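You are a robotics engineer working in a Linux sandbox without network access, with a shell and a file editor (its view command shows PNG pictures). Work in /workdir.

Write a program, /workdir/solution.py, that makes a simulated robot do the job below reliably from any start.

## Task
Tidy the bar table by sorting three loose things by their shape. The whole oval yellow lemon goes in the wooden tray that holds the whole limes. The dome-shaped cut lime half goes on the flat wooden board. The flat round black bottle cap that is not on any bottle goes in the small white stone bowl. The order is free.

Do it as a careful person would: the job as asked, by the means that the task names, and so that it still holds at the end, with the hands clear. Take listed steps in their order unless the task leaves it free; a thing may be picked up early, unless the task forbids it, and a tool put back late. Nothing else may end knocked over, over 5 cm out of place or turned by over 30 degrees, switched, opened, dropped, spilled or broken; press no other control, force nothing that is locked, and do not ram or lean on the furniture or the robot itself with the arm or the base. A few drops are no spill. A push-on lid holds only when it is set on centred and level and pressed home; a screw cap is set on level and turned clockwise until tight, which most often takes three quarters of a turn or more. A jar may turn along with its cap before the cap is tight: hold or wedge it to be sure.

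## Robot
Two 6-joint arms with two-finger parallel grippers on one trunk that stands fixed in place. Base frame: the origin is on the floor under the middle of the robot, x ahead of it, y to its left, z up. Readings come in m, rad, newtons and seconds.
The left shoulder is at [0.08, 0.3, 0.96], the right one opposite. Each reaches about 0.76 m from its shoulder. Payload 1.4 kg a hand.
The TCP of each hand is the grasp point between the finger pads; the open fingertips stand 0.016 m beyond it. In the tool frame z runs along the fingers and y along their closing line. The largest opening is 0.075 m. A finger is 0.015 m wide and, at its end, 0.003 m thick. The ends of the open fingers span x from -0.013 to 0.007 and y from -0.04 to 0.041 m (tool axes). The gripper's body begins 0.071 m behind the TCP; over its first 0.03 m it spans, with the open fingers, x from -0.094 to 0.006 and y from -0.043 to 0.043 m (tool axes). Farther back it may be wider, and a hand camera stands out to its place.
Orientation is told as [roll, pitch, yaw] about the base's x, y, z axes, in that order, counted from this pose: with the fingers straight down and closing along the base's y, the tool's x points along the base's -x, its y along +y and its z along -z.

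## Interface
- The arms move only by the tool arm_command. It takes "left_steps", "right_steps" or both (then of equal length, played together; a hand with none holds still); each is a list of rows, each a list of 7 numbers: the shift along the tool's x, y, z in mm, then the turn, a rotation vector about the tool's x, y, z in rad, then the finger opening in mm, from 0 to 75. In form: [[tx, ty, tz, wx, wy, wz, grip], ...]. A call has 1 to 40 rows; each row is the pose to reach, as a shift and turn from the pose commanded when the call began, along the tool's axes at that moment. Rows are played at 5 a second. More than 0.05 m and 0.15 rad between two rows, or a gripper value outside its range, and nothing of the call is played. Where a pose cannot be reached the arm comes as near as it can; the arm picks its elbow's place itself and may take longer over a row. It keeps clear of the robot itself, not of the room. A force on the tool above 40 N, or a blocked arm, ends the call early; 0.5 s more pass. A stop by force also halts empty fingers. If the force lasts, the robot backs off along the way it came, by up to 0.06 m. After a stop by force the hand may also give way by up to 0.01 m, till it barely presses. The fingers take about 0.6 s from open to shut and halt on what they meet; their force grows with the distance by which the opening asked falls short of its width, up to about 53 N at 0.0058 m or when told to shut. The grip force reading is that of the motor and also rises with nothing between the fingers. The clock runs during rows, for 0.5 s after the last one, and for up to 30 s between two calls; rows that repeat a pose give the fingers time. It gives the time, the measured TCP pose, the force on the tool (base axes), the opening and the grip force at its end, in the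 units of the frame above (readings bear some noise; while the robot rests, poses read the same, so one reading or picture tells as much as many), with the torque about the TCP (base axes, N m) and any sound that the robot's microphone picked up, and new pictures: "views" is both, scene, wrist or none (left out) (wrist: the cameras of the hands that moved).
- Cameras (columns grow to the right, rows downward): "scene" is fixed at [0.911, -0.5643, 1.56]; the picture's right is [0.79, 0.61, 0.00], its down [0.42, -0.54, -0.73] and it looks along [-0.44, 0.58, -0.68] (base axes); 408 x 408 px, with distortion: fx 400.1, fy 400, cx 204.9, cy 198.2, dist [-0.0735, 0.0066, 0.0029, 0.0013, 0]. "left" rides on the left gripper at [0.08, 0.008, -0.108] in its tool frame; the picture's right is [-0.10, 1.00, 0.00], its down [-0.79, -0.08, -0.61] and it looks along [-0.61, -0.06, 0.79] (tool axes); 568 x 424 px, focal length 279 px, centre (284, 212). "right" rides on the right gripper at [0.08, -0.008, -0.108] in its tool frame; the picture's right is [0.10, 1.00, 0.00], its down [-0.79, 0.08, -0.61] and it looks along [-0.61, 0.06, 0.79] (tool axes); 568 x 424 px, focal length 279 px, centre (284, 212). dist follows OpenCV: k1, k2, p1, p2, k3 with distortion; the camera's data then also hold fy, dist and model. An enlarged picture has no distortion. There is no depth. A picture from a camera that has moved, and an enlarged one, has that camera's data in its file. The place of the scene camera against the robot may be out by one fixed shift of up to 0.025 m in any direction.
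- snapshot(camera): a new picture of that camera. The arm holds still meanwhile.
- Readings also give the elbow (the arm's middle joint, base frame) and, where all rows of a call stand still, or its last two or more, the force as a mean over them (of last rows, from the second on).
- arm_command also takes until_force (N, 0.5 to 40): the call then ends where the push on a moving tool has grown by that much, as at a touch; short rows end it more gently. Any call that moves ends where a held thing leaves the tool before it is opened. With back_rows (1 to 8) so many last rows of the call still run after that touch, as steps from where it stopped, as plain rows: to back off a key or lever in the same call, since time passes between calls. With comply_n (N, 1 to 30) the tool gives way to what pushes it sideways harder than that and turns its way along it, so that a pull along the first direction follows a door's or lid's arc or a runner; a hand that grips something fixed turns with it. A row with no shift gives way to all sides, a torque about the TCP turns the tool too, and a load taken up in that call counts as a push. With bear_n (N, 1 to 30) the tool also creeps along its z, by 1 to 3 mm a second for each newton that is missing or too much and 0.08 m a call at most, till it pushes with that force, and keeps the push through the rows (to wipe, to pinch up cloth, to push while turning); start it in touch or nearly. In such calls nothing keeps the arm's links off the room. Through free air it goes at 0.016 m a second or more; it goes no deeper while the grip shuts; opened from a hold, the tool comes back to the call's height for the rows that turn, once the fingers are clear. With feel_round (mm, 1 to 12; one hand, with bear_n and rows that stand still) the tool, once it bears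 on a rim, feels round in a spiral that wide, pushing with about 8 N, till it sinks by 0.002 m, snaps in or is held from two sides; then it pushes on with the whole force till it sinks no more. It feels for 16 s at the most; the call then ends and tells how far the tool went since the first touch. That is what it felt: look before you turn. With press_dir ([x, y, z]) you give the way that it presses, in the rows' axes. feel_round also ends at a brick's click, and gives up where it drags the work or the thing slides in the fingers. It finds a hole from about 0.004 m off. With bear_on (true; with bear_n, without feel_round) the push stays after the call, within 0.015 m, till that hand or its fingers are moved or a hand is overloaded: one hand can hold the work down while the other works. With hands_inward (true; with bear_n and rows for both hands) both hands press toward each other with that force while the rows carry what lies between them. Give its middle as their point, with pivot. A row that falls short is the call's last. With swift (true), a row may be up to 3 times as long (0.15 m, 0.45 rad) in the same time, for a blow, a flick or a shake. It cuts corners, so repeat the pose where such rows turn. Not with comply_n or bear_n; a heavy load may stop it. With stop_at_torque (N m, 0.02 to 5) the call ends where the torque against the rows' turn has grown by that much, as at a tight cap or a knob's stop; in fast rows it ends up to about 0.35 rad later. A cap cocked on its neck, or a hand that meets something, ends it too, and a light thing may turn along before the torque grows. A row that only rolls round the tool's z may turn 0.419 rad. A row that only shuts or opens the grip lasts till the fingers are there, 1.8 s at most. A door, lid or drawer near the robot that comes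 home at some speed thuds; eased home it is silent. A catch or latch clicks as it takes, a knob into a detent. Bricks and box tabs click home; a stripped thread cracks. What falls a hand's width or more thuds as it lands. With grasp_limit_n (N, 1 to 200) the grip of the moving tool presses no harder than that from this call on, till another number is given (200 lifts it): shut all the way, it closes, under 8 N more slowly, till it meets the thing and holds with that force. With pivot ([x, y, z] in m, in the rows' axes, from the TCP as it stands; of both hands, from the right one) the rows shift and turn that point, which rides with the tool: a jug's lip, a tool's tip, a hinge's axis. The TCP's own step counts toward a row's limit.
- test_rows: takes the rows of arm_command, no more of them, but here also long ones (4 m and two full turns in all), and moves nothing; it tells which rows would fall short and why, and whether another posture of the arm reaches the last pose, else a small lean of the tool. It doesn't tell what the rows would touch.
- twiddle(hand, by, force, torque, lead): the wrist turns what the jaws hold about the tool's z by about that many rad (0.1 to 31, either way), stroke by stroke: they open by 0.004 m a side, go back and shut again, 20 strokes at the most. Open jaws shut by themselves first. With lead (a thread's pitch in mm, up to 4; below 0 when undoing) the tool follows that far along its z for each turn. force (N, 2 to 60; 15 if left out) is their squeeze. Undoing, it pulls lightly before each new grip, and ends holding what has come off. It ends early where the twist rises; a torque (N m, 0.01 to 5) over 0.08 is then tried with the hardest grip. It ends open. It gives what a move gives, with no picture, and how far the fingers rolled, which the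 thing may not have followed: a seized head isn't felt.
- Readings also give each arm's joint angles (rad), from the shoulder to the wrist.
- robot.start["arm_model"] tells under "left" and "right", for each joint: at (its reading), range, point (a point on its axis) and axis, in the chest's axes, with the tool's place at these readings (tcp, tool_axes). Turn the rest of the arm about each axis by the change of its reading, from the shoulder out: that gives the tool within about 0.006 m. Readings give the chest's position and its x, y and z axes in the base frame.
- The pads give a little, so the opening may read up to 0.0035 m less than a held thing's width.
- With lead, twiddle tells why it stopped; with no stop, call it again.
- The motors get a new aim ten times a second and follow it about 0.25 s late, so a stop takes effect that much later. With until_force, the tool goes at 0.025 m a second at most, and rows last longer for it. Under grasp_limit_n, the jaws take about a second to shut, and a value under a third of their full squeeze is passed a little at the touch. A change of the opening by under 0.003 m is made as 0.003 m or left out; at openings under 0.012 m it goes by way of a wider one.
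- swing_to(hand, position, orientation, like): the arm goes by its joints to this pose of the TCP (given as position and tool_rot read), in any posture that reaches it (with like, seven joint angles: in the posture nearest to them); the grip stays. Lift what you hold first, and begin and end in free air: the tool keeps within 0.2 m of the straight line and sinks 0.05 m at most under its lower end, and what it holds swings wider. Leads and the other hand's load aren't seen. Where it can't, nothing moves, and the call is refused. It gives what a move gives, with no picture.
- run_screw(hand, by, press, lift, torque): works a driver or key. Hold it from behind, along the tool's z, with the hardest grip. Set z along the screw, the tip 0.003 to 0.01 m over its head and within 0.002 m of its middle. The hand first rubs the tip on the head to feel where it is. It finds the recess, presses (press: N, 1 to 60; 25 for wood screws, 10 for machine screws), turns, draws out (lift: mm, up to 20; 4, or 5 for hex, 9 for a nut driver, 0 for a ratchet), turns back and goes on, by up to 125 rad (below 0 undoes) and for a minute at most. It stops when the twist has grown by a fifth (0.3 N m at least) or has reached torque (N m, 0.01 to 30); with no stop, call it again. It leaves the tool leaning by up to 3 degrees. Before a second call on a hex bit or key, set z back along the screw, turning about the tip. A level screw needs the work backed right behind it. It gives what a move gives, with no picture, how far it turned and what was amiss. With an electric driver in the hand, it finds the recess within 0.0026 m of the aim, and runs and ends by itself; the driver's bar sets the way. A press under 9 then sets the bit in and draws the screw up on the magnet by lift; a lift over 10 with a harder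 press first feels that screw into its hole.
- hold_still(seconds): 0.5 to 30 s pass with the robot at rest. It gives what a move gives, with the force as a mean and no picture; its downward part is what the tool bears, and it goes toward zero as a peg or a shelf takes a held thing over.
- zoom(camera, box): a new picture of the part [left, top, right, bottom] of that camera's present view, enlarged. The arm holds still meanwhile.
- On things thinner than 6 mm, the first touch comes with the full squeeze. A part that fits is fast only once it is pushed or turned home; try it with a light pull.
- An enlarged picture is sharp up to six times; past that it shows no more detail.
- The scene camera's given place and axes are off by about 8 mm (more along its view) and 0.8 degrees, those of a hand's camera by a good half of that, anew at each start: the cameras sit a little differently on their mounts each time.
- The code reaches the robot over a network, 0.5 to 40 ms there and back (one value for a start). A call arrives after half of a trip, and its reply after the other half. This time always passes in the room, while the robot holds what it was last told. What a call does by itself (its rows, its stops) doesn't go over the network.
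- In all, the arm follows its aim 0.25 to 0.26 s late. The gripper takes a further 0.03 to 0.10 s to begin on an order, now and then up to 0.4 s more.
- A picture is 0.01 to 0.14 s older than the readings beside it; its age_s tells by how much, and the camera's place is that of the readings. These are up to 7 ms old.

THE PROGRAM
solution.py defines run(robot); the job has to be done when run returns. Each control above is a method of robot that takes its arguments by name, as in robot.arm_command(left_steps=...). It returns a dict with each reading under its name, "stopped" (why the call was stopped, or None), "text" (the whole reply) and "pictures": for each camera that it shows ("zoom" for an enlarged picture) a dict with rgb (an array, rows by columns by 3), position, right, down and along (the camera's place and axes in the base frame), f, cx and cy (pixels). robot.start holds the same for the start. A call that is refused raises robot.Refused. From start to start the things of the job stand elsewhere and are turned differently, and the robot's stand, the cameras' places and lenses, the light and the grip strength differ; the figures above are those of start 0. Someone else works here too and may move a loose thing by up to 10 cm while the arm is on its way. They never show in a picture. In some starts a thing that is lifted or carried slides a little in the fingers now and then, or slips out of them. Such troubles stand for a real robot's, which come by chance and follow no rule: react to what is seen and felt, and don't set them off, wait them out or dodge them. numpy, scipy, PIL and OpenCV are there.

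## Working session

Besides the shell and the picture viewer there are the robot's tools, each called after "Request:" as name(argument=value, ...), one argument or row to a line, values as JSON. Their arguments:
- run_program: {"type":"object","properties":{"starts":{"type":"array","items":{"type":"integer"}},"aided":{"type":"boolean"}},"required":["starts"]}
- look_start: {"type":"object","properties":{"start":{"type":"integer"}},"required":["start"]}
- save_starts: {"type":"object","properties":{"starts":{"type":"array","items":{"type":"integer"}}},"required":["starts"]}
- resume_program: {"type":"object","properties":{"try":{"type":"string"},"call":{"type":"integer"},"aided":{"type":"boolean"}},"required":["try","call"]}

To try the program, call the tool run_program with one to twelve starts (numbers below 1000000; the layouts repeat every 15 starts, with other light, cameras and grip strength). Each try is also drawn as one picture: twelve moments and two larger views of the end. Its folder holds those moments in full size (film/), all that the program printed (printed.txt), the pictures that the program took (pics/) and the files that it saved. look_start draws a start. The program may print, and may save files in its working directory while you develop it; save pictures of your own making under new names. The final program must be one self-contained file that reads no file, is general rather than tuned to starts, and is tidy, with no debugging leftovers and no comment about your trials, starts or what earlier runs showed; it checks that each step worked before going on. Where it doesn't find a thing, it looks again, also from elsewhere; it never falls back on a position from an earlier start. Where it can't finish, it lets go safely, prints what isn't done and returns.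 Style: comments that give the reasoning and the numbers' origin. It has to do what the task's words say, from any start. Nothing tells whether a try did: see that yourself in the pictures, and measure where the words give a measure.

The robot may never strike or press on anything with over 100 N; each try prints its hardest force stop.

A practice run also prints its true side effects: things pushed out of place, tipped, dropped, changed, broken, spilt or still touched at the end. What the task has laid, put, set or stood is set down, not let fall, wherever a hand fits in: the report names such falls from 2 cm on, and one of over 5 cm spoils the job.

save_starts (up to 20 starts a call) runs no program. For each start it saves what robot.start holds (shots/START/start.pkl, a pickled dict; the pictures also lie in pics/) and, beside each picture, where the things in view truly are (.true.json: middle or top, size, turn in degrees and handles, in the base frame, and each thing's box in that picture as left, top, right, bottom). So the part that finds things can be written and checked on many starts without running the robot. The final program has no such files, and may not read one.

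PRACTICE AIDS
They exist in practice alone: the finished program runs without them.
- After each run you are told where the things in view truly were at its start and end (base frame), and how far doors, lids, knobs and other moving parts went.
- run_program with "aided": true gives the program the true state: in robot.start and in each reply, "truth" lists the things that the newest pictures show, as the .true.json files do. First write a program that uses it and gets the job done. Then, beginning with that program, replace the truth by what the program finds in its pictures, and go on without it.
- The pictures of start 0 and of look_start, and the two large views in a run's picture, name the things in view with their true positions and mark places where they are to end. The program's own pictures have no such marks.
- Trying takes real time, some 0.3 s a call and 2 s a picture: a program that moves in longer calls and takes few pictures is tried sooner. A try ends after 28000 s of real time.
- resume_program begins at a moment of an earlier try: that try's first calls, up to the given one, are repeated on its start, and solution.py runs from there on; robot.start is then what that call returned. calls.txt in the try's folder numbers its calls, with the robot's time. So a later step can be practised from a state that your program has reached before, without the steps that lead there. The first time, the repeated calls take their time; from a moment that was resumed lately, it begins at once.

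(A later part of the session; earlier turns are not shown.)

```bash
cd /workdir && ls && ls dev && wc -l src/*.py && cat src/20_arm.py
```

```text
dev
final.py
pics
runs
shots
solution.py
src
start0
a2.py
a3.py
aided.py
b.sh
build.sh
cal1.py
cal2.py
cal3.py
cams.pkl
data.py
e1.py
e2.py
e3.py
e4.py
env.py
f_slip.py
fake.py
kin.py
m0.png
m1.png
m2.png
m3.png
mont.py
mounts.pkl
proxy.py
r1.py
r10.py
r11.py
r12.py
r2.py
r3.py
r4.py
r5.py
r6.py
r7.py
r8.py
r9.py
show.py
src_020
t1.py
t10.py
t11.py
t12.py
t13.py
t14.py
t15.py
t2.py
t3.py
t4.py
t5.py
t6.py
t7.py
t8.py
t9.py
trace.py
u1.py
u10.py
u11.py
u12.py
u13.py
u2.py
u3.py
u4.py
u5.py
u6.py
u7.py
u8.py
u9.py
util.py
v.png
v1.py
v2.py
v3.py
w.png
  111 src/10_base.py
  165 src/20_arm.py
  248 src/30_plan.py
  261 src/40_see.py
  408 src/50_job.py
 1193 total
# ---------------------------------------------------------------------------
# An arm with its camera
# ---------------------------------------------------------------------------
class Trouble(Exception):
    """A step did not work; the job looks again and tries anew."""


# Friction leaves each joint this far (rad) behind its command.
JOINT_LAG = np.array([0.004, 0.013, 0.009, 0.008, 0.005, 0.005])
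# The joints' shares in a small correction; the shoulder sticks most.
NIMBLE = np.array([1.0, 0.5, 0.7, 1.0, 0.0, 0.0])
OPEN = 75.0
# The straight stretches of a finger's silhouette, in the tool frame with y
# counted from the pad: the pad's far edge, and the back from tip to root.
FINGER_EDGES = np.array([[[-0.0082, 0.0, 0.012], [-0.0360, 0.0, -0.030]],
                         [[0.0052, 0.0037, 0.016], [0.0052, 0.0067, -0.002]],
                         [[0.0052, 0.0066, -0.006], [0.0052, 0.0197, -0.038]]])


class Arm:
    """One arm, servoed on its joint readings.

    Rows count from the commanded pose, which the robot doesn't report, so it
    is tracked here. Each joint acts like a gear with play: it stays put until
    the command is JOINT_LAG ahead; `play` is where in that band it stands.
    `shift` takes positions from the arm's readings into the map of the table.
    """

    def __init__(self, robot, side):
        self.robot, self.side, self.grip = robot, side, OPEN
        self.shift, self.mount_error, self.finger_views = np.zeros(3), np.zeros(3), []
        self.read(robot.start)
        self.command, self.play = self.q, np.zeros(6)

    def read(self, reply):
        self.reply = reply
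        self.p = np.array(reply[self.side + "_position"]) + self.shift
        self.R = Rotation.from_euler("xyz", reply[self.side + "_tool_rot"]).as_matrix() @ FINGERS_DOWN
        self.width = reply[self.side + "_width"]
        self.q = self.joints(self.p, self.R)

    def pose(self, q):
        p, R = forward(self.side, q)
        return p + self.shift, R

    def joints(self, p, R):
        return inverse(self.side, p - self.shift, R)[0]

    def shortfall(self, p, R):
        return shortfall(self.side, p - self.shift, R)

    def correct(self, error):
        """The TCP is truly this much farther along in the map."""
        # The scene camera is off by 25 + 8 mm and 0.8 degrees; the map's heights are true.
        if norm((self.shift + error)[:2]) > 0.065 or abs((self.shift + error)[2]) > 0.025:
            raise Trouble("the cameras disagree")
        self.shift, self.p = self.shift + error, self.p + error

    def send(self, commands, grips=None, **options):
        """Play joint commands as rows; raises Trouble if the call is stopped."""
        p0, R0 = self.pose(self.command)
        p, R = self.pose(np.array(commands))
        grips = np.broadcast_to(self.grip if grips is None else grips, len(p))
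        rows = np.c_[(p - p0) @ R0 * 1000, Rotation.from_matrix(R0.T @ R).as_rotvec(), grips]
        self.read(self.robot.arm_command(**{self.side + "_steps": rows.tolist()}, **options))
        self.grip = float(grips[-1])
        if self.reply["stopped"]:       # a stop leaves the command at the measured pose
            self.command, self.play = self.q, np.zeros(6)
            raise Trouble(f"{self.side} arm: {self.reply['stopped']}")
        for command in commands:
            self.play = np.clip(self.play + command - self.command, -JOINT_LAG, JOINT_LAG)
            self.command = command
        if "out of reach" in self.reply["text"]:
            self.sync()

    def sync(self):
        """Know the command again, by a swing to where the arm already is."""
        self.command, self.play = self.q, np.zeros(6)
        with suppress(self.robot.Refused):
            self.read(self.robot.swing_to(hand=self.side, position=self.reply[self.side + "_position"],
                                          orientation=self.reply[self.side + "_tool_rot"],
                                          like=self.reply[self.side + "_joint angles"]))

    def follow(self, path, step, lead=0.8):
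        """Go through joint poses, in rows of at most `step` m (up to 0.03)."""
        corners = np.vstack([self.q, path])
        fine = np.linspace(0, len(corners) - 1, 8 * len(corners))
        path = np.stack([np.interp(fine, np.arange(len(corners)), joint) for joint in corners.T], -1)
        p, R = self.pose(path)
        turned = Rotation.from_matrix(R[:-1].transpose(0, 2, 1) @ R[1:]).magnitude()
        # 0.09 rad a row leaves room for the joints' lead within the limit of 0.15.
        rows = np.maximum(norm(np.diff(p, axis=0)) / step, turned / min(5 * step, 0.09))
        along = np.r_[0, np.cumsum(rows + 1e-9)]
        # Ease in and out, so that neither the soft arm nor its load is jolted.
        count = int(np.ceil(along[-1] * 1.25))
        even = np.arange(1, count + 1) / count
        stations = along[-1] * (even - 0.25 * np.sin(2 * np.pi * even) / (2 * np.pi))
        poses = np.stack([np.interp(stations, along, joint) for joint in path.T], -1)
        for first in range(0, count, 40):
            q, play, commands = self.q, self.play, []
            sag = self.q - (self.command - self.play)
            for pose in poses[first:first + 40]:
                # A joint that has to move gets the lead that friction takes.
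                share = np.clip(np.abs(pose - q) / 0.002, 0, 1)
                play = play + share * (lead * JOINT_LAG * np.sign(pose - q) - play)
                command = pose - sag + play
                command[2] = max(command[2], STRAIGHT + 0.08)
                commands.append(command)
                q = pose
            self.send(commands)

    def line(self, p, R, step):
        """Move the TCP straight to a pose."""
        share = np.linspace(0, 1, 9)[1:, None]
        twist = Rotation.from_matrix(self.R.T @ R).as_rotvec()
        turned = self.R @ Rotation.from_rotvec(share * twist).as_matrix()
        self.follow(self.joints(self.p + share * (p - self.p), turned), step)

    def nudge(self, p):
        """Take up a miss of some millimetres, with the least motion of the joints.

        Near full stretch, keeping the orientation too would take large joint
        moves that nearly cancel, each with its play.
        """
        reach = (self.pose(self.q + 1e-4 * np.diag(NIMBLE))[0] - self.p).T / 1e-4
        move = reach.T @ np.linalg.solve(reach @ reach.T + 0.02**2 * np.eye(3), p - self.p)
        self.follow([self.q + 0.8 * NIMBLE * move], 0.002, lead=0.4)

    def set_grip(self, grip, rows=1, **options):
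        self.send([self.command] * rows, np.linspace(self.width * 1000, grip, rows + 1)[1:].clip(0, OPEN), **options)

    def settle(self):
        """Fresh readings, once the soft joints have come to rest."""
        self.read(self.robot.hold_still(seconds=0.5))

    def holds(self, least=0.008, most=0.07):
        """Whether the fingers are shut on something of such a width."""
        self.settle()
        return self.grip == 0 and least < self.width < most

    def look(self):
        """A coarse and a fine view from the hand's camera."""
        self.settle()
        picture = self.robot.snapshot(camera=self.side)["pictures"][self.side]
        eye, axes = np.array(picture["position"]) + self.shift, camera_axes(picture)
        if self.width > 0.073 and len(self.finger_views) < 4:
            self.calibrate(View(picture, (eye - self.p) @ self.R, axes @ self.R, 0.5))
        cover = [placed(part, self.p, self.R) for part in jaw_points(self.width)]
        return [View(picture, eye + self.R @ self.mount_error, axes, scale, cover) for scale in (0.4, 1.0)]

    def calibrate(self, view):
        """Find where the camera truly sits, from the open fingers in its pictures."""
        self.finger_views.append(view)
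        edges = [np.linspace(*(ends + [0, self.width / 2, 0]), 12) * [1, sign, 1]
                 for ends in FINGER_EDGES for sign in (-1, 1)]

        def cost(x, soft):
            return -np.mean([view.on_edges([view.project(edge - x[:, None]) for edge in edges], soft)
                             for view in self.finger_views], axis=0)

        span = np.array([0.014, 0.008, 0.016])      # the mount errs most along the view
        x, _ = minimise(lambda x: cost(x, True), -span, span, 8, 300)
        x, least = minimise(lambda x: cost(x, False), x - span / 4, x + span / 4, 8, 60, guess=x)
        if least < -0.6:
            self.mount_error = x
```

```bash
cd /workdir && cat src/50_job.py
```

```text
# ---------------------------------------------------------------------------
# The map of the table
# ---------------------------------------------------------------------------
TARGET = {"lemon": "tray", "half": "board", "cap": "bowl"}
# The least match that counts as a find. A thing's own outline scores about 0.8
# and others up to 0.6. The tray's thin rim gives less, as do a board that runs
# out of the picture and a lime that is half hidden by the tray's wall.
SURE = {"lemon": 0.6, "half": 0.65, "cap": 0.56, "lime": 0.38, "bowl": 0.55, "tray": 0.3, "board": 0.35}


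def in_reach(at, reach=0.82):
    """Whether places are on the table and near enough to a shoulder to put something there."""
    return (at[..., 0] > 0.33) & (np.hypot(at[..., 0] - 0.08, abs(at[..., 1]) - 0.3) < reach)


def in_grasp(at):
    """Picking up needs a steeper hand than setting down. This also shuts out the caps on the bottles."""
    return in_reach(at, 0.69)


def apart(a, b):
    return norm((a - b)[..., :2])


class Table:
    """What stands where, as the scene camera sees it."""

    def __init__(self, robot):
        self.robot = robot
        self.things, self.limes = {}, []
        self.scene = None       # the scene camera's whole view at the last survey
        self.lift = None        # the error in its height
        self.empty_bowl = None  # the brightness of the bowl's inside before the cap went in
        self.hidden = {}        # sorted things that only a hand's camera can see
        self.failed = []        # finds that came to nothing; they count for less from then on

    def all(self, but=None):
        return [thing for kind, thing in self.things.items() if kind != but] + self.limes

    def view(self, picture, scale=1.0):
        eye = np.array(picture["position"]) - (self.lift or 0.0) * UP
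        return View(picture, eye, camera_axes(picture), scale)

    def snapshot(self):
        return self.view(self.robot.snapshot(camera="scene")["pictures"]["scene"])

    def zoom(self, at, radius):
        """The scene camera's view of a ball round `at`, about 280 pixels wide."""
        size, far = np.array(self.scene.free.shape[::-1]), norm(at - self.scene.eye)
        half = min(radius * self.scene.f / far, size.min() / 2)
        middle = self.scene.project(at).clip(half, size - half)
        box = np.r_[middle - half, middle + half].round().astype(int).tolist()
        picture = self.robot.zoom(camera="scene", box=box)["pictures"]["zoom"]
        return self.view(picture, min(far / max(radius / 145, 0.0008) / picture["f"], 1.0))

    def survey(self):
        """Map the table anew. The bowl, tray and board stay put unless they are seen elsewhere."""
        self.scene = self.snapshot()
        for kind in TARGET:
            self.things.pop(kind, None)
        found, bowl = [], None
        for kind in FLOOR:
            view, target = self.locate(kind, self.scene, self.zoom, in_reach)
            if target and kind == "bowl":
                if self.lift is None:   # the bowl's size tells its distance, and so the camera's height
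                    self.lift = target.at[2] - TABLE - BOWL_H / 2
                    self.scene.eye = view.eye = view.eye - self.lift * UP
                    target.at = target.at - self.lift * UP
                bowl = view, target
            if target:
                found += self.map_target(view, target)
        self.map_loose(found + self.candidates(self.scene, TARGET, in_grasp))
        if bowl:
            self.map_cap_in_bowl(*bowl)
        self.things = {**self.hidden, **self.things}

    def complete(self, coarse, fine):
        """Add what is missing from the views of a hand's camera."""
        missing, found = [kind for kind in TARGET if kind not in self.things], []
        for kind in FLOOR:
            if kind not in self.things:
                view, target = self.locate(kind, coarse, lambda at, radius: fine, in_reach)
                found += self.map_target(view, target) if target else []
        # Farther than 0.45 m, the things are too small in its picture to be told from the clutter.
        self.map_loose(found + self.candidates(fine, TARGET, lambda at: in_reach(at) & (apart(at, fine.eye) < 0.45), 0.015))
        self.hidden.update({kind: self.things[kind] for kind in missing if self.done(kind)})

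    def track(self, kind):
        """Follow the bowl, tray or board if it has been moved; returns whether it has."""
        old, scene = self.things[kind], self.snapshot()
        pixels = np.concatenate(scene.curves(kind, old.at[None], old.axes[None], 40), 1)
        before, now = sample(self.scene.soft_edges, pixels), sample(scene.soft_edges, pixels)
        if np.sum(before * now) >= 0.4 * np.sum(before**2):     # the arm seldom hides over half of its edges
            return False
        view, new = self.locate(kind, scene, self.zoom, lambda at: apart(at, old.at) < 0.12)
        # In case it does, a new place has to match clearly better than the old.
        if not new or new.score < 1.25 * view.fit(old, 0.008, 0.015, 0.05 * UP).score:
            return False
        new = self.things[kind] = self.rested(view, new)
        if kind == "tray":      # the limes ride along; the tray looks the same from either end
            spin = new.axes @ old.axes.T
            spin[:2, :2] *= np.sign(spin[0, 0])
            self.limes = [Thing("lime", new.at + spin @ (lime.at - old.at), spin @ lime.axes) for lime in self.limes]
        return True

    def locate(self, kind, whole, closer, allowed):
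        """Find the bowl, tray or board in a whole view and measure it in closer(at, radius).

        Returns that closer view and the thing, or None twice.
        """
        others = [thing for thing in self.all(kind) if thing.kind in FLOOR]

        def free(at):
            clear = [inside(one, at) < -0.05 for one in others]
            return allowed(at) & (at[:, 0] > 0.42) & np.all(clear, axis=0)

        found = []
        if kind == "tray":      # it is the rectangle round the limes
            limes = np.array([lime.at for lime in whole.find("lime", in_reach, keep=6)[:4] if lime.score > SURE["lime"]])
            if len(limes):
                middle = np.median(limes, axis=0)
                view = closer(middle, 0.21)
                found = [(view, tray) for tray in view.find(kind, lambda at: free(at) & (apart(at, middle) < 0.1))
                         if np.mean(inside(tray, limes) > 0.02) >= 0.5]
        else:
            for guess in whole.find(kind, free, keep=4):
                view = closer(guess.at, 0.11 if kind == "bowl" else 0.21)
                twist = 0.06 * UP * (kind == "board")
                found.append((view, view.fit(view.fit(guess, 0.015, 0.05, twist), 0.003, 0.015, twist / 3)))
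                if found[-1][1].score > SURE[kind] + 0.2:
                    break
        found = [pair for pair in found if pair[1].score > SURE[kind]]
        return max(found, key=lambda pair: pair[1].score, default=(None, None))

    def map_target(self, view, target):
        """Add the bowl, tray or board to the map; returns candidates for the fruit in or on it."""
        target = self.things[target.kind] = self.rested(view, target)
        if target.kind == "tray":
            self.limes = []
        fruit = {"tray": ["lemon", "lime"], "board": ["half"]}.get(target.kind, [])
        return self.candidates(view, fruit, lambda at: inside(target, at) > 0.015)

    def map_cap_in_bowl(self, view, bowl):
        """The rim may hide half of the cap, so it is told by the change that it makes."""
        mouth = np.vstack([ring(r, BOWL_H / 2, int(r * 3000)) for r in np.arange(0.002, 0.048, 0.002)])
        light = np.log(sample(blur(view.rgb[..., 1] + 12.0, 1.5), view.project(bowl.at + mouth)[None])[0] + 1)
        if self.empty_bowl is None or ("cap" in self.things and not self.done("cap")):
            self.empty_bowl = light
        # The cap fills a fifth of the mouth; if its top glares like the stone, its side still fills a twentieth.
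        self.changed = np.mean(abs(light - self.empty_bowl) > 0.3)
        if self.changed > 0.02:
            self.things["cap"] = Thing("cap", np.r_[bowl.at[:2], TABLE + BOWL_FLOOR + CAP_H / 2], np.eye(3))

    def candidates(self, view, kinds, allowed, deep=0.0):
        """Up to seven of each kind, since any of the six fruits may pass for another."""
        found = [self.rested(view, thing) for kind in kinds for thing in view.find(kind, allowed, self.all(), deep, 7)]
        tray = self.things.get("tray")      # what looks like the half in there is a lime
        return [thing for thing in found if not (thing.kind == "half" and tray and inside(tray, thing.at) > 0)]

    def map_loose(self, found):
        """Give each kind its best match among the candidates, and each place one thing."""
        for thing in found:
            thing.score -= 0.15 * sum(one.kind == thing.kind and apart(one.at, thing.at) < 0.02 for one in self.failed)
        # In a warm light a lime passes well for the half; nothing passes for a lime.
        for thing in sorted(found, key=lambda thing: -thing.score - 0.15 * (thing.kind == "lime")):
            vacant = all(one.kind in FLOOR or apart(one.at, thing.at) > 0.028 for one in self.all())
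            if vacant and thing.score > SURE[thing.kind]:
                if thing.kind == "lime":
                    self.limes.append(thing)
                else:
                    self.things.setdefault(thing.kind, thing)

    def confirm(self, seen, doubt):
        """The scene camera's place for what a hand has just seen, or None if the hand hides it."""
        view = self.zoom(seen.at, 0.05 + doubt)
        found = view.find(seen.kind, lambda at: apart(at, seen.at) < doubt, self.all(), keep=2)
        return found[0] if found and found[0].score > SURE[seen.kind] + 0.1 else None

    def rested(self, view, thing):
        """The thing, slid along its line of sight till it stands on what is under it."""
        rest = (TABLE if thing.kind in FLOOR else ground(thing.at, self.all())) + HEIGHT[thing.kind] / 2
        return replace(thing, at=view.on_plane(view.project(thing.at[None]), rest)[0])

    def knows(self, kind):
        return kind in self.things and TARGET[kind] in self.things

    def done(self, kind):
        return self.knows(kind) and inside(self.things[TARGET[kind]], self.things[kind].at) > 0.02


# ---------------------------------------------------------------------------
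# The job
# ---------------------------------------------------------------------------
PARK = np.array([-1.2, -0.1, 1.85, 1.3, np.pi / 2, 0.0])    # swung aside, out of the scene camera's way
LOOKOUT = np.array([0.0, 0.16, 1.29, 1.3, np.pi / 2, 0.0])  # the camera 0.25 m over the table's near edge
GRIP_N = 15         # ample for a 0.1 kg lemon, and well short of crushing the thin cap
# The opening when the fingers hold a thing across its middle; the pads give by up to 3.5 mm.
HELD = {"lemon": (0.048, 0.066), "half": (0.046, 0.061), "cap": (0.033, 0.041)}
FEASIBLE = 1.0      # a plan's cost; this much means a clash or a miss of about 1 cm
TRIES = 5


class Job:
    def __init__(self, robot):
        self.robot, self.table = robot, Table(robot)
        self.arms = [Arm(robot, side) for side in ("left", "right")]
        self.aligned = False    # whether the arms' readings are tied to the map yet

    def run(self):
        """Sort till a fresh picture shows all three in place; returns those that aren't."""
        for arm in self.arms:
            with suppress(Trouble):     # the hands begin below the table's edge: straight up first
                arm.line(arm.p + [-0.01, 0, 0.11], arm.R, 0.03)
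        tries = dict.fromkeys(TARGET, 0)
        while True:
            for arm in self.arms:
                self.park(arm)
            self.table.survey()
            left = [kind for kind in TARGET if not self.table.done(kind)]
            untried = [kind for kind in left if tries[kind] < TRIES]
            if not untried:
                return left
            # What the scene camera sees goes first, since it ties the arms to the map.
            kind = min(untried, key=lambda kind: (not self.table.knows(kind), tries[kind]))
            tries[kind] += 1
            try:
                self.sort(kind)
            except (Trouble, self.robot.Refused) as trouble:
                print(f"{kind}: {trouble}")

    def sort(self, kind):
        if not self.table.knows(kind):
            self.search(kind)
            if self.table.done(kind):
                return
        arm = self.choose_arm(kind)
        held = self.pick(arm, kind)
        origin = arm.p, arm.R
        for _ in range(2):
            try:
                return self.deliver(arm, held)
            except (Trouble, self.robot.Refused) as trouble:
                if not arm.holds():
                    raise
                print(f"{kind}: {trouble}")
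        self.put_back(arm, held, *origin)
        raise Trouble("put back on the table")

    def go(self, arm, goal):
        arm.follow(plan_route(arm, goal, self.table.all()), 0.03)

    def park(self, arm):
        if arm.grip == 0:       # nothing may be carried off the table
            with suppress(Trouble):
                arm.set_grip(OPEN, 4)
        for _ in range(3):
            if abs(arm.q - PARK).max() > 0.1:
                with suppress(Trouble):
                    self.go(arm, PARK)
                    arm.sync()
        if arm.grip < OPEN:
            with suppress(Trouble):
                arm.set_grip(OPEN)

    def search(self, kind):
        """Look over the table with the hands' cameras."""
        for arm in self.arms:
            for heading in (-0.3, 0.3, 0.9):
                self.go(arm, np.r_[heading, LOOKOUT[1:]])
                self.table.complete(*arm.look())
                if self.table.knows(kind):
                    break
            self.park(arm)
            if self.table.knows(kind):
                return
        raise Trouble("not found")

    def choose_arm(self, kind):
        """The arm on the target's side, unless only the other one can do it."""
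        thing, target = self.table.things[kind], self.table.things[TARGET[kind]]
        others = self.table.all(kind)
        for arm in self.arms[::1 if target.at[1] > 0 else -1]:
            cost, p, R = plan_grasp(arm, thing, others)
            held = Thing(kind, (thing.at - p) @ R, R.T @ thing.axes)
            if cost < FEASIBLE and plan_release(arm, held, np.mean(HELD[kind]), target, others)[0] < FEASIBLE:
                return arm
        self.table.failed.append(thing)
        raise Trouble("neither arm can take it there")

    def sight(self, arm, thing, radius):
        """The thing as the hand's camera sees it within `radius` of its place, or None."""
        coarse, fine = arm.look()
        others = self.table.all(thing.kind)
        twist = np.array({"lemon": [0, 0, 0.15], "half": [0.2, 0.2, 0], "cap": [0.1, 0.1, 0]}[thing.kind])

        def likely(at, slack=0.0):
            # It rests on something, the arm knows its height within 15 mm, and no two things share a place.
            rests = abs(at[..., 2] - ground(at, others) - HEIGHT[thing.kind] / 2) < 0.016 + slack
            vacant = [apart(at, one.at) > 0.03 for one in others if one.kind not in FLOOR]
            return rests & np.all(vacant, axis=0) & (apart(at, thing.at) < radius + slack)

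        found = []
        for guess in coarse.find(thing.kind, likely, others, 0.015)[:2]:
            # The coarse view may take a shadow for a part of it, so the fine one tries other distances too.
            ray = (guess.at - fine.eye) / norm(guess.at - fine.eye)
            fits = [fine.fit(replace(guess, at=guess.at + far * ray), 0.005, 0.008, twist) for far in (-0.016, 0, 0.016)]
            found.append(fine.fit(max(fits, key=lambda one: one.score), 0.002, 0.006, twist / 3))
        found = [one for one in found if one.score > SURE[thing.kind] and likely(one.at, 0.004)]
        return max(found, key=lambda one: one.score - apart(one.at, thing.at), default=None)

    def approach(self, arm, kind):
        """Bring the open hand over a thing, wherever it lies by now; returns the grasp's pose."""
        things, others = self.table.things, self.table.all(kind)
        for _ in range(6):
            thing = things[kind]
            cost, p, R = plan_grasp(arm, thing, others)
            if cost > FEASIBLE:
                raise Trouble("no grasp where it lies now")
            # The scene camera may be 35 mm off; till that is known, the shoulder keeps the hand 25 mm higher.
            doubt, higher = (0.022, 0.0) if self.aligned else (0.05, 0.06)
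            self.go(arm, arm.joints(p - STAND_OFF * R[:, 2], R) - higher * np.eye(6)[1])
            seen = self.sight(arm, thing, 0.15)
            if seen is None:
                self.table.failed.append(thing)
                raise Trouble("the hand's camera doesn't see it")
            # A miss is the arm's error or a move of the thing. The scene camera tells which; else its size does.
            now = self.table.confirm(seen, doubt) or (thing if apart(seen.at, thing.at) < doubt else seen)
            at = np.r_[now.at[:2], ground(now.at, others) + HEIGHT[kind] / 2]
            things[kind] = replace(thing, at=at, axes=thing.axes if kind == "cap" else seen.axes)
            for one in [arm] if self.aligned else self.arms:
                one.correct(at - seen.at)
            self.aligned = True
            alike = np.diag(things[kind].axes.T @ thing.axes)
            turned = (abs(alike[0]) if kind == "lemon" else alike[2]) < np.cos(0.15)
            if norm(seen.at - thing.at) < 0.01 and not turned and not higher:
                return p + at - thing.at, R
        raise Trouble("it keeps changing its place")

    def pick(self, arm, kind):
        """Take a thing; returns it in the tool frame."""
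        p, R = self.approach(arm, kind)
        thing = self.table.things[kind]
        # Close in by stages; each look shortens the way that is gone blind.
        for stage in range(5):
            if stage < 2:
                arm.line(p - (0.025, 0)[stage] * R[:, 2], R, (0.01, 0.006)[stage])
            elif norm(arm.p - p) > 0.003:
                arm.nudge(p)
            else:
                break
            seen = self.sight(arm, thing, 0.02)
            if seen is None:
                arm.line(p - STAND_OFF * R[:, 2], R, 0.01)
                raise Trouble("lost from sight on the approach")
            arm.correct(thing.at - seen.at)
        arm.set_grip(0, grasp_limit_n=GRIP_N)
        if not arm.holds(*HELD[kind]):
            arm.set_grip(OPEN, 4)
            arm.line(p - STAND_OFF * R[:, 2], R, 0.01)
            raise Trouble("the fingers did not get it")
        del self.table.things[kind]
        # Closing centres it between the pads.
        return Thing(kind, (thing.at - arm.p) @ arm.R * [1, 0, 1], arm.R.T @ thing.axes)

    def deliver(self, arm, held):
        """Take the held thing to its place, which is checked before and after the way there."""
        target = TARGET[held.kind]
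        self.table.track(target)
        for _ in range(3):
            cost, p, R = plan_release(arm, held, arm.width, self.table.things[target], self.table.all())
            if cost > 1.5 * FEASIBLE:
                raise Trouble(f"no way to set it down at the {target}")
            self.carry(arm, held, p, R)
            if not self.table.track(target):
                return self.set_down(arm, held, p, R)
        raise Trouble(f"the {target} keeps changing its place")

    def carry(self, arm, held, p, R):
        """Bring the hand with its load to just above a pose."""
        load = placed(surface(held.kind, 12), held.at, held.axes)
        arm.follow(plan_route(arm, arm.joints(p, R), self.table.all(), load)[:-1], 0.015)
        arm.settle()

    def set_down(self, arm, held, p, R):
        arm.follow([arm.joints(p, R)], 0.006)
        if not arm.holds():
            raise Trouble("lost on the way")
        if norm(arm.p - p) > 0.004:
            arm.nudge(p)
        arm.set_grip(min((arm.width + LET_GO) * 1000, OPEN), 4)
        self.table.things[held.kind] = Thing(held.kind, arm.p + arm.R @ held.at, arm.R @ held.axes)
        arm.line(arm.p - 0.04 * arm.R[:, 2], arm.R, 0.008)

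    def put_back(self, arm, held, p, R):
        """Set the held thing down where it was taken, or else straight below; parking then lets go."""
        try:
            self.carry(arm, held, p, R)
            self.set_down(arm, held, p, R)
        except Trouble:
            if arm.holds():     # slowly, so that a touch stops it softly
                arm.line(np.r_[arm.p[:2], p[2]], arm.R, 0.003)


def run(robot):
    left = Job(robot).run()
    print("Not done: " + ", ".join(left) if left else "All three things are sorted.")
```

```bash
cd /workdir && cat src/10_base.py src/30_plan.py
```

```text
from contextlib import suppress
from dataclasses import dataclass, replace

import cv2
import numpy as np
from scipy.spatial.transform import Rotation

# ---------------------------------------------------------------------------
# The things. Lengths in m; they are the things' own measures, not places.
# ---------------------------------------------------------------------------
TABLE = 0.900                                    # height of the bar's top
LEMON = np.array([0.0415, 0.029, 0.028])         # half axes
LEMON_BODY = np.array([0.039, 0.029, 0.028])    # the same without its nipple
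LIME = np.array([0.029, 0.024, 0.023])
HALF_R, HALF_H = 0.029, 0.026                    # lime half: cut face, depth
CAP_R, CAP_H = 0.019, 0.014
BOWL_R, BOWL_H = 0.0625, 0.049                   # outside
BOWL_RIM_R, BOWL_FLOOR_R, BOWL_FLOOR = 0.0535, 0.045, 0.010   # inside
TRAY = np.array([0.120, 0.085])                  # half length and width
TRAY_H, TRAY_FLOOR, TRAY_WALL = 0.034, 0.006, 0.006
BOARD, BOARD_H = np.array([0.150, 0.100]), 0.022
HEIGHT = {"lemon": 2 * LEMON[2], "lime": 2 * LIME[2], "half": HALF_H, "cap": CAP_H,
          "bowl": BOWL_H, "tray": TRAY_H, "board": BOARD_H}
OBLONG = {"tray": TRAY, "board": BOARD}
FLOOR = {"bowl": BOWL_FLOOR, "tray": TRAY_FLOOR, "board": BOARD_H}
UP = np.array([0.0, 0.0, 1.0])


@dataclass
class Thing:
    """Something on the table: the middle of its bounding box and its own axes."""
    kind: str
    at: np.ndarray
    axes: np.ndarray         # columns; x runs along the thing's length
    score: float = 0.0       # how well the picture bore it out, 0 to 1


def turn(axis, angle):
    """Rotation matrices about a base axis; angle may be an array."""
    angle = np.asarray(angle, float)
    vectors = angle.reshape(-1, 1) * np.eye(3)["xyz".index(axis)]
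    return Rotation.from_rotvec(vectors).as_matrix().reshape(angle.shape + (3, 3))


def norm(v):
    return np.linalg.norm(v, axis=-1)


# ---------------------------------------------------------------------------
# Kinematics. The link lengths follow from the joint points in arm_model. The
# left arm is the right one's mirror image, so one formula serves both.
# ---------------------------------------------------------------------------
ARM_ROOT = np.array([0.06, -0.30, 0.96])         # first axis, at shoulder height
SHOULDER_OUT, UPPER_ARM, FOREARM, WRIST = 0.02, 0.264, 0.2522, 0.074
TCP_X, TCP_Z = 0.044, 0.1663                     # TCP from the wrist's centre
STRAIGHT = 0.24                                  # elbow reading when stretched
# Joint ranges less 0.06 rad or so, which the servo needs to lead the joint.
# The elbow keeps a bend of 0.25 rad: that costs only 4 mm of reach.
Q_MIN = np.array([-2.0, -1.2, STRAIGHT + 0.25, -1.46, 0.35, -1.98])
Q_MAX = np.array([2.0, 1.9, 2.7, 1.46, 2.8, 1.98])
FINGERS_DOWN = np.diag([-1.0, 1.0, -1.0])
MIRROR = np.array([1.0, -1.0, 1.0])


def mirrored(side, p, R):
    return (p * MIRROR, R * MIRROR[:, None] * MIRROR) if side == "left" else (p, R)


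def forward(side, q):
    """TCP position and axes (columns) for joint angles of shape (..., 6)."""
    az, shoulder, elbow, pitch, lean, roll = np.moveaxis(q, -1, 0)
    fore, hand = shoulder + elbow - STRAIGHT, shoulder + elbow + pitch
    out = SHOULDER_OUT + UPPER_ARM * np.sin(shoulder) + FOREARM * np.sin(fore) + WRIST * np.sin(hand)
    up = UPPER_ARM * np.cos(shoulder) + FOREARM * np.cos(fore) + WRIST * np.cos(hand)
    swing = turn("z", az)
    R = swing @ turn("y", hand) @ turn("x", lean - np.pi / 2) @ turn("z", roll)
    wrist = ARM_ROOT + swing[..., 0] * out[..., None] + UP * up[..., None]
    return mirrored(side, wrist + TCP_X * R[..., 0] + TCP_Z * R[..., 2], R)


def inverse(side, p, R):
    """Joint angles (elbow up), and by how much the pose is beyond reach."""
    p, R = mirrored(side, p, R)
    wrist = p - TCP_X * R[..., 0] - TCP_Z * R[..., 2] - ARM_ROOT
    az = np.arctan2(wrist[..., 1], wrist[..., 0])
    R = turn("z", -az) @ R
    hand = np.arctan2(R[..., 0, 2], R[..., 2, 2]) % (2 * np.pi)
    lean = np.pi / 2 - np.arcsin(np.clip(R[..., 1, 2], -1, 1))
    roll = np.arctan2(R[..., 1, 0], R[..., 1, 1])
    out = norm(wrist[..., :2]) - SHOULDER_OUT - WRIST * np.sin(hand)
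    up = wrist[..., 2] - WRIST * np.cos(hand)
    span = np.hypot(out, up)
    bend = np.arccos(np.clip((span**2 - UPPER_ARM**2 - FOREARM**2) / (2 * UPPER_ARM * FOREARM), -1, 1))
    shoulder = np.arctan2(out, up) - np.arctan2(FOREARM * np.sin(bend), UPPER_ARM + FOREARM * np.cos(bend))
    elbow = bend + STRAIGHT
    q = np.stack([az, shoulder, elbow, hand - shoulder - elbow, lean, roll], -1)
    return q, np.maximum(span - UPPER_ARM - FOREARM, 0)


def shortfall(side, p, R):
    """0 for a pose within the joint ranges, else roughly the miss in m."""
    q, beyond = inverse(side, p, R)
    over = np.maximum(Q_MIN - q, 0) + np.maximum(q - Q_MAX, 0)
    return beyond + over @ np.array([0.2, 0.2, 0.02, 0.2, 0.2, 0.1])


def facing(side, p):
    """The heading in which the arm points when it reaches for p."""
    return np.arctan2(p[..., 1] - (0.3 if side == "left" else -0.3), p[..., 0] - ARM_ROOT[0])


# ---------------------------------------------------------------------------
# Clearance: the hand as a cloud of points, the things as distance functions
# ---------------------------------------------------------------------------
def jaw_points(width):
    """Points on each finger and on their rail, in the tool frame, at an opening."""
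    finger = []
    # A finger is a wedge: 3 mm thick at its tip and 21 mm at its root, with a
    # straight edge at x = 0.007 and a curved one that runs out to the rail.
    for z in np.linspace(0.016, -0.062, 13):
        back = np.interp(z, [-0.062, -0.05, -0.035, -0.005, 0.016], [-0.094, -0.06, -0.042, -0.024, -0.013])
        outer = width / 2 + np.interp(z, [-0.057, 0.016], [0.021, 0.003])
        finger += [(x, y, z) for x in np.linspace(0.007, back, 3) for y in (width / 2, outer)]
    rail = [(x, y, z) for z in (-0.071, -0.09) for x in (0.006, -0.094) for y in np.linspace(-0.043, 0.043, 7)]
    rail += [(x, y, z) for z in (-0.071, -0.09) for x in (-0.02, -0.044, -0.07) for y in (-0.043, 0.043)]
    return np.array(finger), finger * MIRROR, np.array(rail)


def hand_points(side, width):
    """Points on the whole hand, with its motors and its camera."""
    motors = np.vstack([ring(0.03, z, 8) for z in (-0.11, -0.14, -0.17)]) - [TCP_X, 0, 0]
    # The camera is a 2 cm cube on a stalk; it hangs lowest when the hand tilts.
    axes = np.array([[-0.10, 1.0, 0.0], [-0.79, -0.08, -0.61], [-0.61, -0.06, 0.79]])
    cube = np.array([0.08, 0.008, -0.108]) - 0.011 * axes[2]
    camera = [cube + 0.01 * (np.array(corner) - 1) @ axes for corner in np.ndindex(3, 3, 3)
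              if corner.count(1) != 1]
    camera += list(np.linspace([0.0, 0.0, -0.125], cube, 6))
    return np.vstack([*jaw_points(width), motors, np.array(camera) * (1 if side == "left" else MIRROR)])


def ring(radius, z, count=24):
    a = np.arange(count) * 2 * np.pi / count
    return np.c_[radius * np.cos(a), radius * np.sin(a), np.full(count, z)]


def surface(kind, count=24):
    """Points on a loose thing, about its middle."""
    if kind == "cap":
        return np.vstack([ring(CAP_R, z, count) for z in (-CAP_H / 2, CAP_H / 2)])
    if kind == "half":      # it rests on its dome, the cut face up
        return np.vstack([ring(HALF_R * np.cos(a), HALF_H * (0.5 - np.sin(a)), count)
                          for a in np.linspace(0, np.pi / 2, count // 4 + 1)])
    ball = np.vstack([ring(np.cos(a), np.sin(a), count) for a in np.linspace(-1, 1, count // 2 + 1) * np.pi / 2])
    return ball * (LEMON if kind == "lemon" else LIME)


def rectangle(xy, half, corner=0.012):
    """Signed distance to a rectangle with rounded corners."""
    d = np.abs(xy) - half + corner
    return norm(np.maximum(d, 0)) + np.minimum(d.max(-1), 0) - corner


def inside(thing, points):
    """How far points lie within the footprint of the bowl, the tray or the board."""
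    local = ((points - thing.at) @ thing.axes)[..., :2]
    if thing.kind == "bowl":
        return BOWL_R - norm(local)
    return -rectangle(local, OBLONG[thing.kind])


def ground(points, things):
    """The height of what a loose thing at these points would rest on."""
    height = np.full(points.shape[:-1], TABLE)
    for thing in things:
        if thing.kind in FLOOR:
            height = np.where(inside(thing, points) > 0, TABLE + FLOOR[thing.kind], height)
    return height


def prism(beside, above):
    return np.hypot(np.maximum(beside, 0), np.maximum(above, 0)) + np.minimum(np.maximum(beside, above), 0)


def distance(points, things):
    """Signed distance from points to the table and the things on it."""
    height = points[..., 2] - TABLE
    nearest = height
    for thing in things:
        local = (points - thing.at) @ thing.axes
        if thing.kind in ("lemon", "lime"):
            axes = LEMON if thing.kind == "lemon" else LIME
            k = norm(local / axes)
            d = k * (k - 1) / (norm(local / axes**2) + 1e-9)
        elif thing.kind == "board":
            d = prism(rectangle(local[..., :2], BOARD), height - BOARD_H)
        elif thing.kind == "tray":
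            out = rectangle(local[..., :2], TRAY)
            d = np.minimum(prism(np.maximum(out, -out - TRAY_WALL), height - TRAY_H),
                           prism(out, height - TRAY_FLOOR))
        elif thing.kind == "bowl":
            r = norm(local[..., :2])
            inner = np.interp(height, [BOWL_FLOOR, BOWL_H - 0.015], [BOWL_FLOOR_R, BOWL_RIM_R])
            d = np.minimum(prism(np.maximum(r - BOWL_R, inner - r), height - BOWL_H),
                           prism(r - BOWL_R, height - BOWL_FLOOR))
        else:
            radius, tall = (CAP_R, CAP_H) if thing.kind == "cap" else (HALF_R, HALF_H)
            d = prism(norm(local[..., :2]) - radius, local[..., 2] - tall / 2)
        nearest = np.minimum(nearest, d)
    return nearest


def placed(points, p, R):
    """Tool-frame points (n, 3) at poses (..., 3), (..., 3, 3)."""
    return p[..., None, :] + points @ np.swapaxes(R, -1, -2)


def hand_room(side, width, p, R, things):
    """Clearance of the hand, less what a 3 degree error of its tilt would take."""
    points = hand_points(side, width)
    return (distance(placed(points, p, R), things) - 0.05 * norm(points)).min(-1)


def minimise(cost, low, high, rounds, count, guess=None):
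    """Cross-entropy search in a box; returns the best point and its cost."""
    rng = np.random.default_rng(0)
    low, high = np.array(low, float), np.array(high, float)
    x = rng.uniform(low, high, (4 * count, len(low)))
    if guess is not None:
        x = guess + (x - guess) * np.linspace(0, 1, len(x))[:, None]
    for _ in range(rounds):
        costs = cost(x)
        best = x[np.argsort(costs)[:30]]
        # New points stray from the best by the differences between them.
        a, b, c = (best[rng.integers(0, n, count)] for n in (10, 30, 30))
        x = np.vstack([best, a + 0.7 * (b - c) + rng.normal(0, 0.003, a.shape) * (high - low)]).clip(low, high)
    return best[0], costs.min()


def lack(value, wanted):
    return np.maximum(wanted - value, 0)


# ---------------------------------------------------------------------------
# Planning
# ---------------------------------------------------------------------------
STAND_OFF = 0.06     # the fingertips then clear the lemon, the tallest thing
LET_GO = 0.016       # the fingers open by this much, which keeps them off the walls


def plan_route(arm, goal, things, load=None):
    """A joint path to `goal` that clears everything by 2.5 cm on the way.

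    The arm gains height by raising its shoulder alone: that is in reach from
    any pose, and it lifts the hand nearly straight up.
    """
    points = hand_points(arm.side, arm.width)
    if load is not None:
        points = np.vstack([points, load])
    path = np.linspace(arm.q, goal, 25)
    lifts = np.linspace(0, 0.4, 41)
    shoulder = np.eye(6)[1]
    room = distance(placed(points, *arm.pose(path[:, None] - lifts[:, None] * shoulder)), things).min(-1)
    need = np.where(room < 0.025, lifts + lifts[1], 0).max(1)
    apart = np.abs(np.arange(25)[:, None] - np.arange(25))
    need = np.max(need - 0.012 * np.maximum(apart - 1, 0), axis=1)      # rise and sink gradually
    return np.vstack([path - need[:, None] * shoulder, goal])


def plan_grasp(arm, thing, things):
    """The best grasp of a thing for one arm: (cost, TCP position, axes).

    Fingers straight down reach only 0.43 m out, so the hand tilts forward. The
    half and the cap are taken at about the tilt that their setting down needs.
    """
    tilt = {"lemon": 0.0, "half": 0.45, "cap": 0.7}[thing.kind]
    hand = hand_points(arm.side, 0.075)

    def pose(x):
        heading, pitch, lean = x.T
        R = turn("z", heading + facing(arm.side, thing.at)) @ turn("x", lean) @ turn("y", -pitch) @ FINGERS_DOWN
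        if thing.kind == "lemon":    # by its waist
            return thing.at + 0.003 * UP - 0.002 * R[..., 2] + 0.003 * R[..., 0], R
        if thing.kind == "half" and thing.axes[2, 2] > 0:     # by the rim of the cut face, its widest part
            return thing.at + HALF_H / 2 * thing.axes[:, 2] - 0.002 * UP + 0.004 * R[..., 0], R
        # The cap, or the half on its face: the fingertips round its middle, their low corner 2 mm above its base.
        p = thing.at - 0.010 * R[..., 2] + 0.002 * R[..., 0]
        tips = placed(np.array([[0.007, 0, 0.016], [-0.013, 0, 0.016]]), p, R)
        return p + (thing.at[2] - HEIGHT[thing.kind] / 2 + 0.002 - tips[..., 2].min(-1))[:, None] * UP, R

    def cost(x):
        p, R = pose(x)
        back = p - STAND_OFF * R[..., 2]
        total = 100 * (arm.shortfall(p, R) + arm.shortfall(back, R))
        # Some reach in reserve, for what the hand's camera will correct.
        total += 10 * arm.shortfall(p + 0.012 * turn("z", facing(arm.side, p))[..., 0], R)
        total += 100 * lack(hand_room(arm.side, 0.075, p, R, []), 0.0)
        for at in (p, (p + back) / 2):
            cloud = placed(hand, at, R)
            away = distance(cloud, things)
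            room = (np.where(away < cloud[..., 2] - TABLE, away, 1) - 0.05 * norm(hand)).min(-1)
            total += 50 * lack(room, 0.002) + 5 * lack(room, 0.010)
        if thing.kind == "lemon":
            askew = R[..., 1] @ thing.axes[:, 0]
            return total + 8 * askew**2 + 1.0 * x[:, 2]**2 + 0.3 * x[:, 1]**2 + 0.004 * x[:, 0]**2
        askew = R[..., 1] @ thing.axes[:, 2]      # the half may lie aslant; its rim must meet both pads alike
        return total + 0.5 * np.tanh(6 * askew**2) + 7 * x[:, 2]**2 + 0.5 * (x[:, 1] - tilt)**2 + 0.05 * x[:, 0]**2

    x, least = minimise(cost, [-2.0, -0.5, -0.5], [2.0, 1.0, 0.5], 6, 200)
    p, R = pose(x[None])
    return least, p[0], R[0]


def plan_release(arm, held, width, target, things):
    """Where to let go of a thing, `held` in the tool frame: (cost, TCP position, axes).

    The search trades the height of the release against room for the hand: far
    out the hand must tilt, which brings the camera down, unless the wrist
    rolls it aside.
    """
    body = placed(surface(held.kind, 12), held.at, held.axes)
    span = OBLONG.get(target.kind, np.full(2, BOWL_RIM_R))
    opened = min(width + LET_GO, 0.075)

    def pose(x):
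        spot = target.at[:2] + x[:, :2] @ target.axes[:2, :2].T
        R = turn("z", facing(arm.side, spot) + x[:, 3]) @ turn("y", -x[:, 4]) @ FINGERS_DOWN @ turn("z", x[:, 5])
        lowest = (R[:, 2] @ body.T).min(-1)
        return np.c_[spot - (R @ held.at)[:, :2], TABLE + FLOOR[target.kind] + x[:, 2] - lowest], R

    def cost(x):
        p, R = pose(x)
        total = 100 * arm.shortfall(p, R) + 12 * x[:, 2]
        total += 0.15 * lack(arm.joints(p, R)[:, 2], STRAIGHT + 0.6)     # a straight arm steers badly
        room = np.min([hand_room(arm.side, opening, p - back * R[..., 2], R, things)
                       for opening, back in ((width, 0), (opened, 0), (opened, 0.025))], axis=0)
        total += 60 * lack(room, 0.002) + 4 * lack(room, 0.008)
        total += 0.02 * x[:, 3]**2 + 0.01 * x[:, 5]**2 + 0.02 * x[:, 4]**2
        level = (R @ held.axes)[:, 2]
        within = inside(target, p + R @ held.at)
        if held.kind == "lemon":
            # Its widest section must pass down between the limes and the walls.
            cloud = placed(body, p, R)
            cloud[..., 2] = TABLE + LIME[2] + TRAY_FLOOR
            beside = distance(cloud, things).min(-1)
            return (total + 60 * lack(beside, 0.003) + 10 * lack(beside, 0.010)
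                    + 60 * lack(within, TRAY_WALL + LEMON[1]) + 0.1 * level[:, 0]**2)
        if held.kind == "cap":
            within -= BOWL_R - BOWL_RIM_R + CAP_R
            room = distance(placed(body, p, R), things).min(-1)
            return (total + 60 * lack(within, 0.003) + 6 * lack(within, 0.012)
                    + 60 * lack(room, np.minimum(x[:, 2], 0.003)) + 0.6 * (1 - level[:, 2]))
        return (total + 60 * lack(within, HALF_R + 0.02) + 6 * lack(within, HALF_R + 0.055)
                + 0.5 * np.tanh(8 * (1 - abs(level[:, 2]))))

    x, least = minimise(cost, [*-span, 0.001, -0.9, -0.2, -1.95], [*span, 0.045, 0.9, 1.35, 1.95], 14, 300)
    p, R = pose(x[None])
    return least, p[0], R[0]
```

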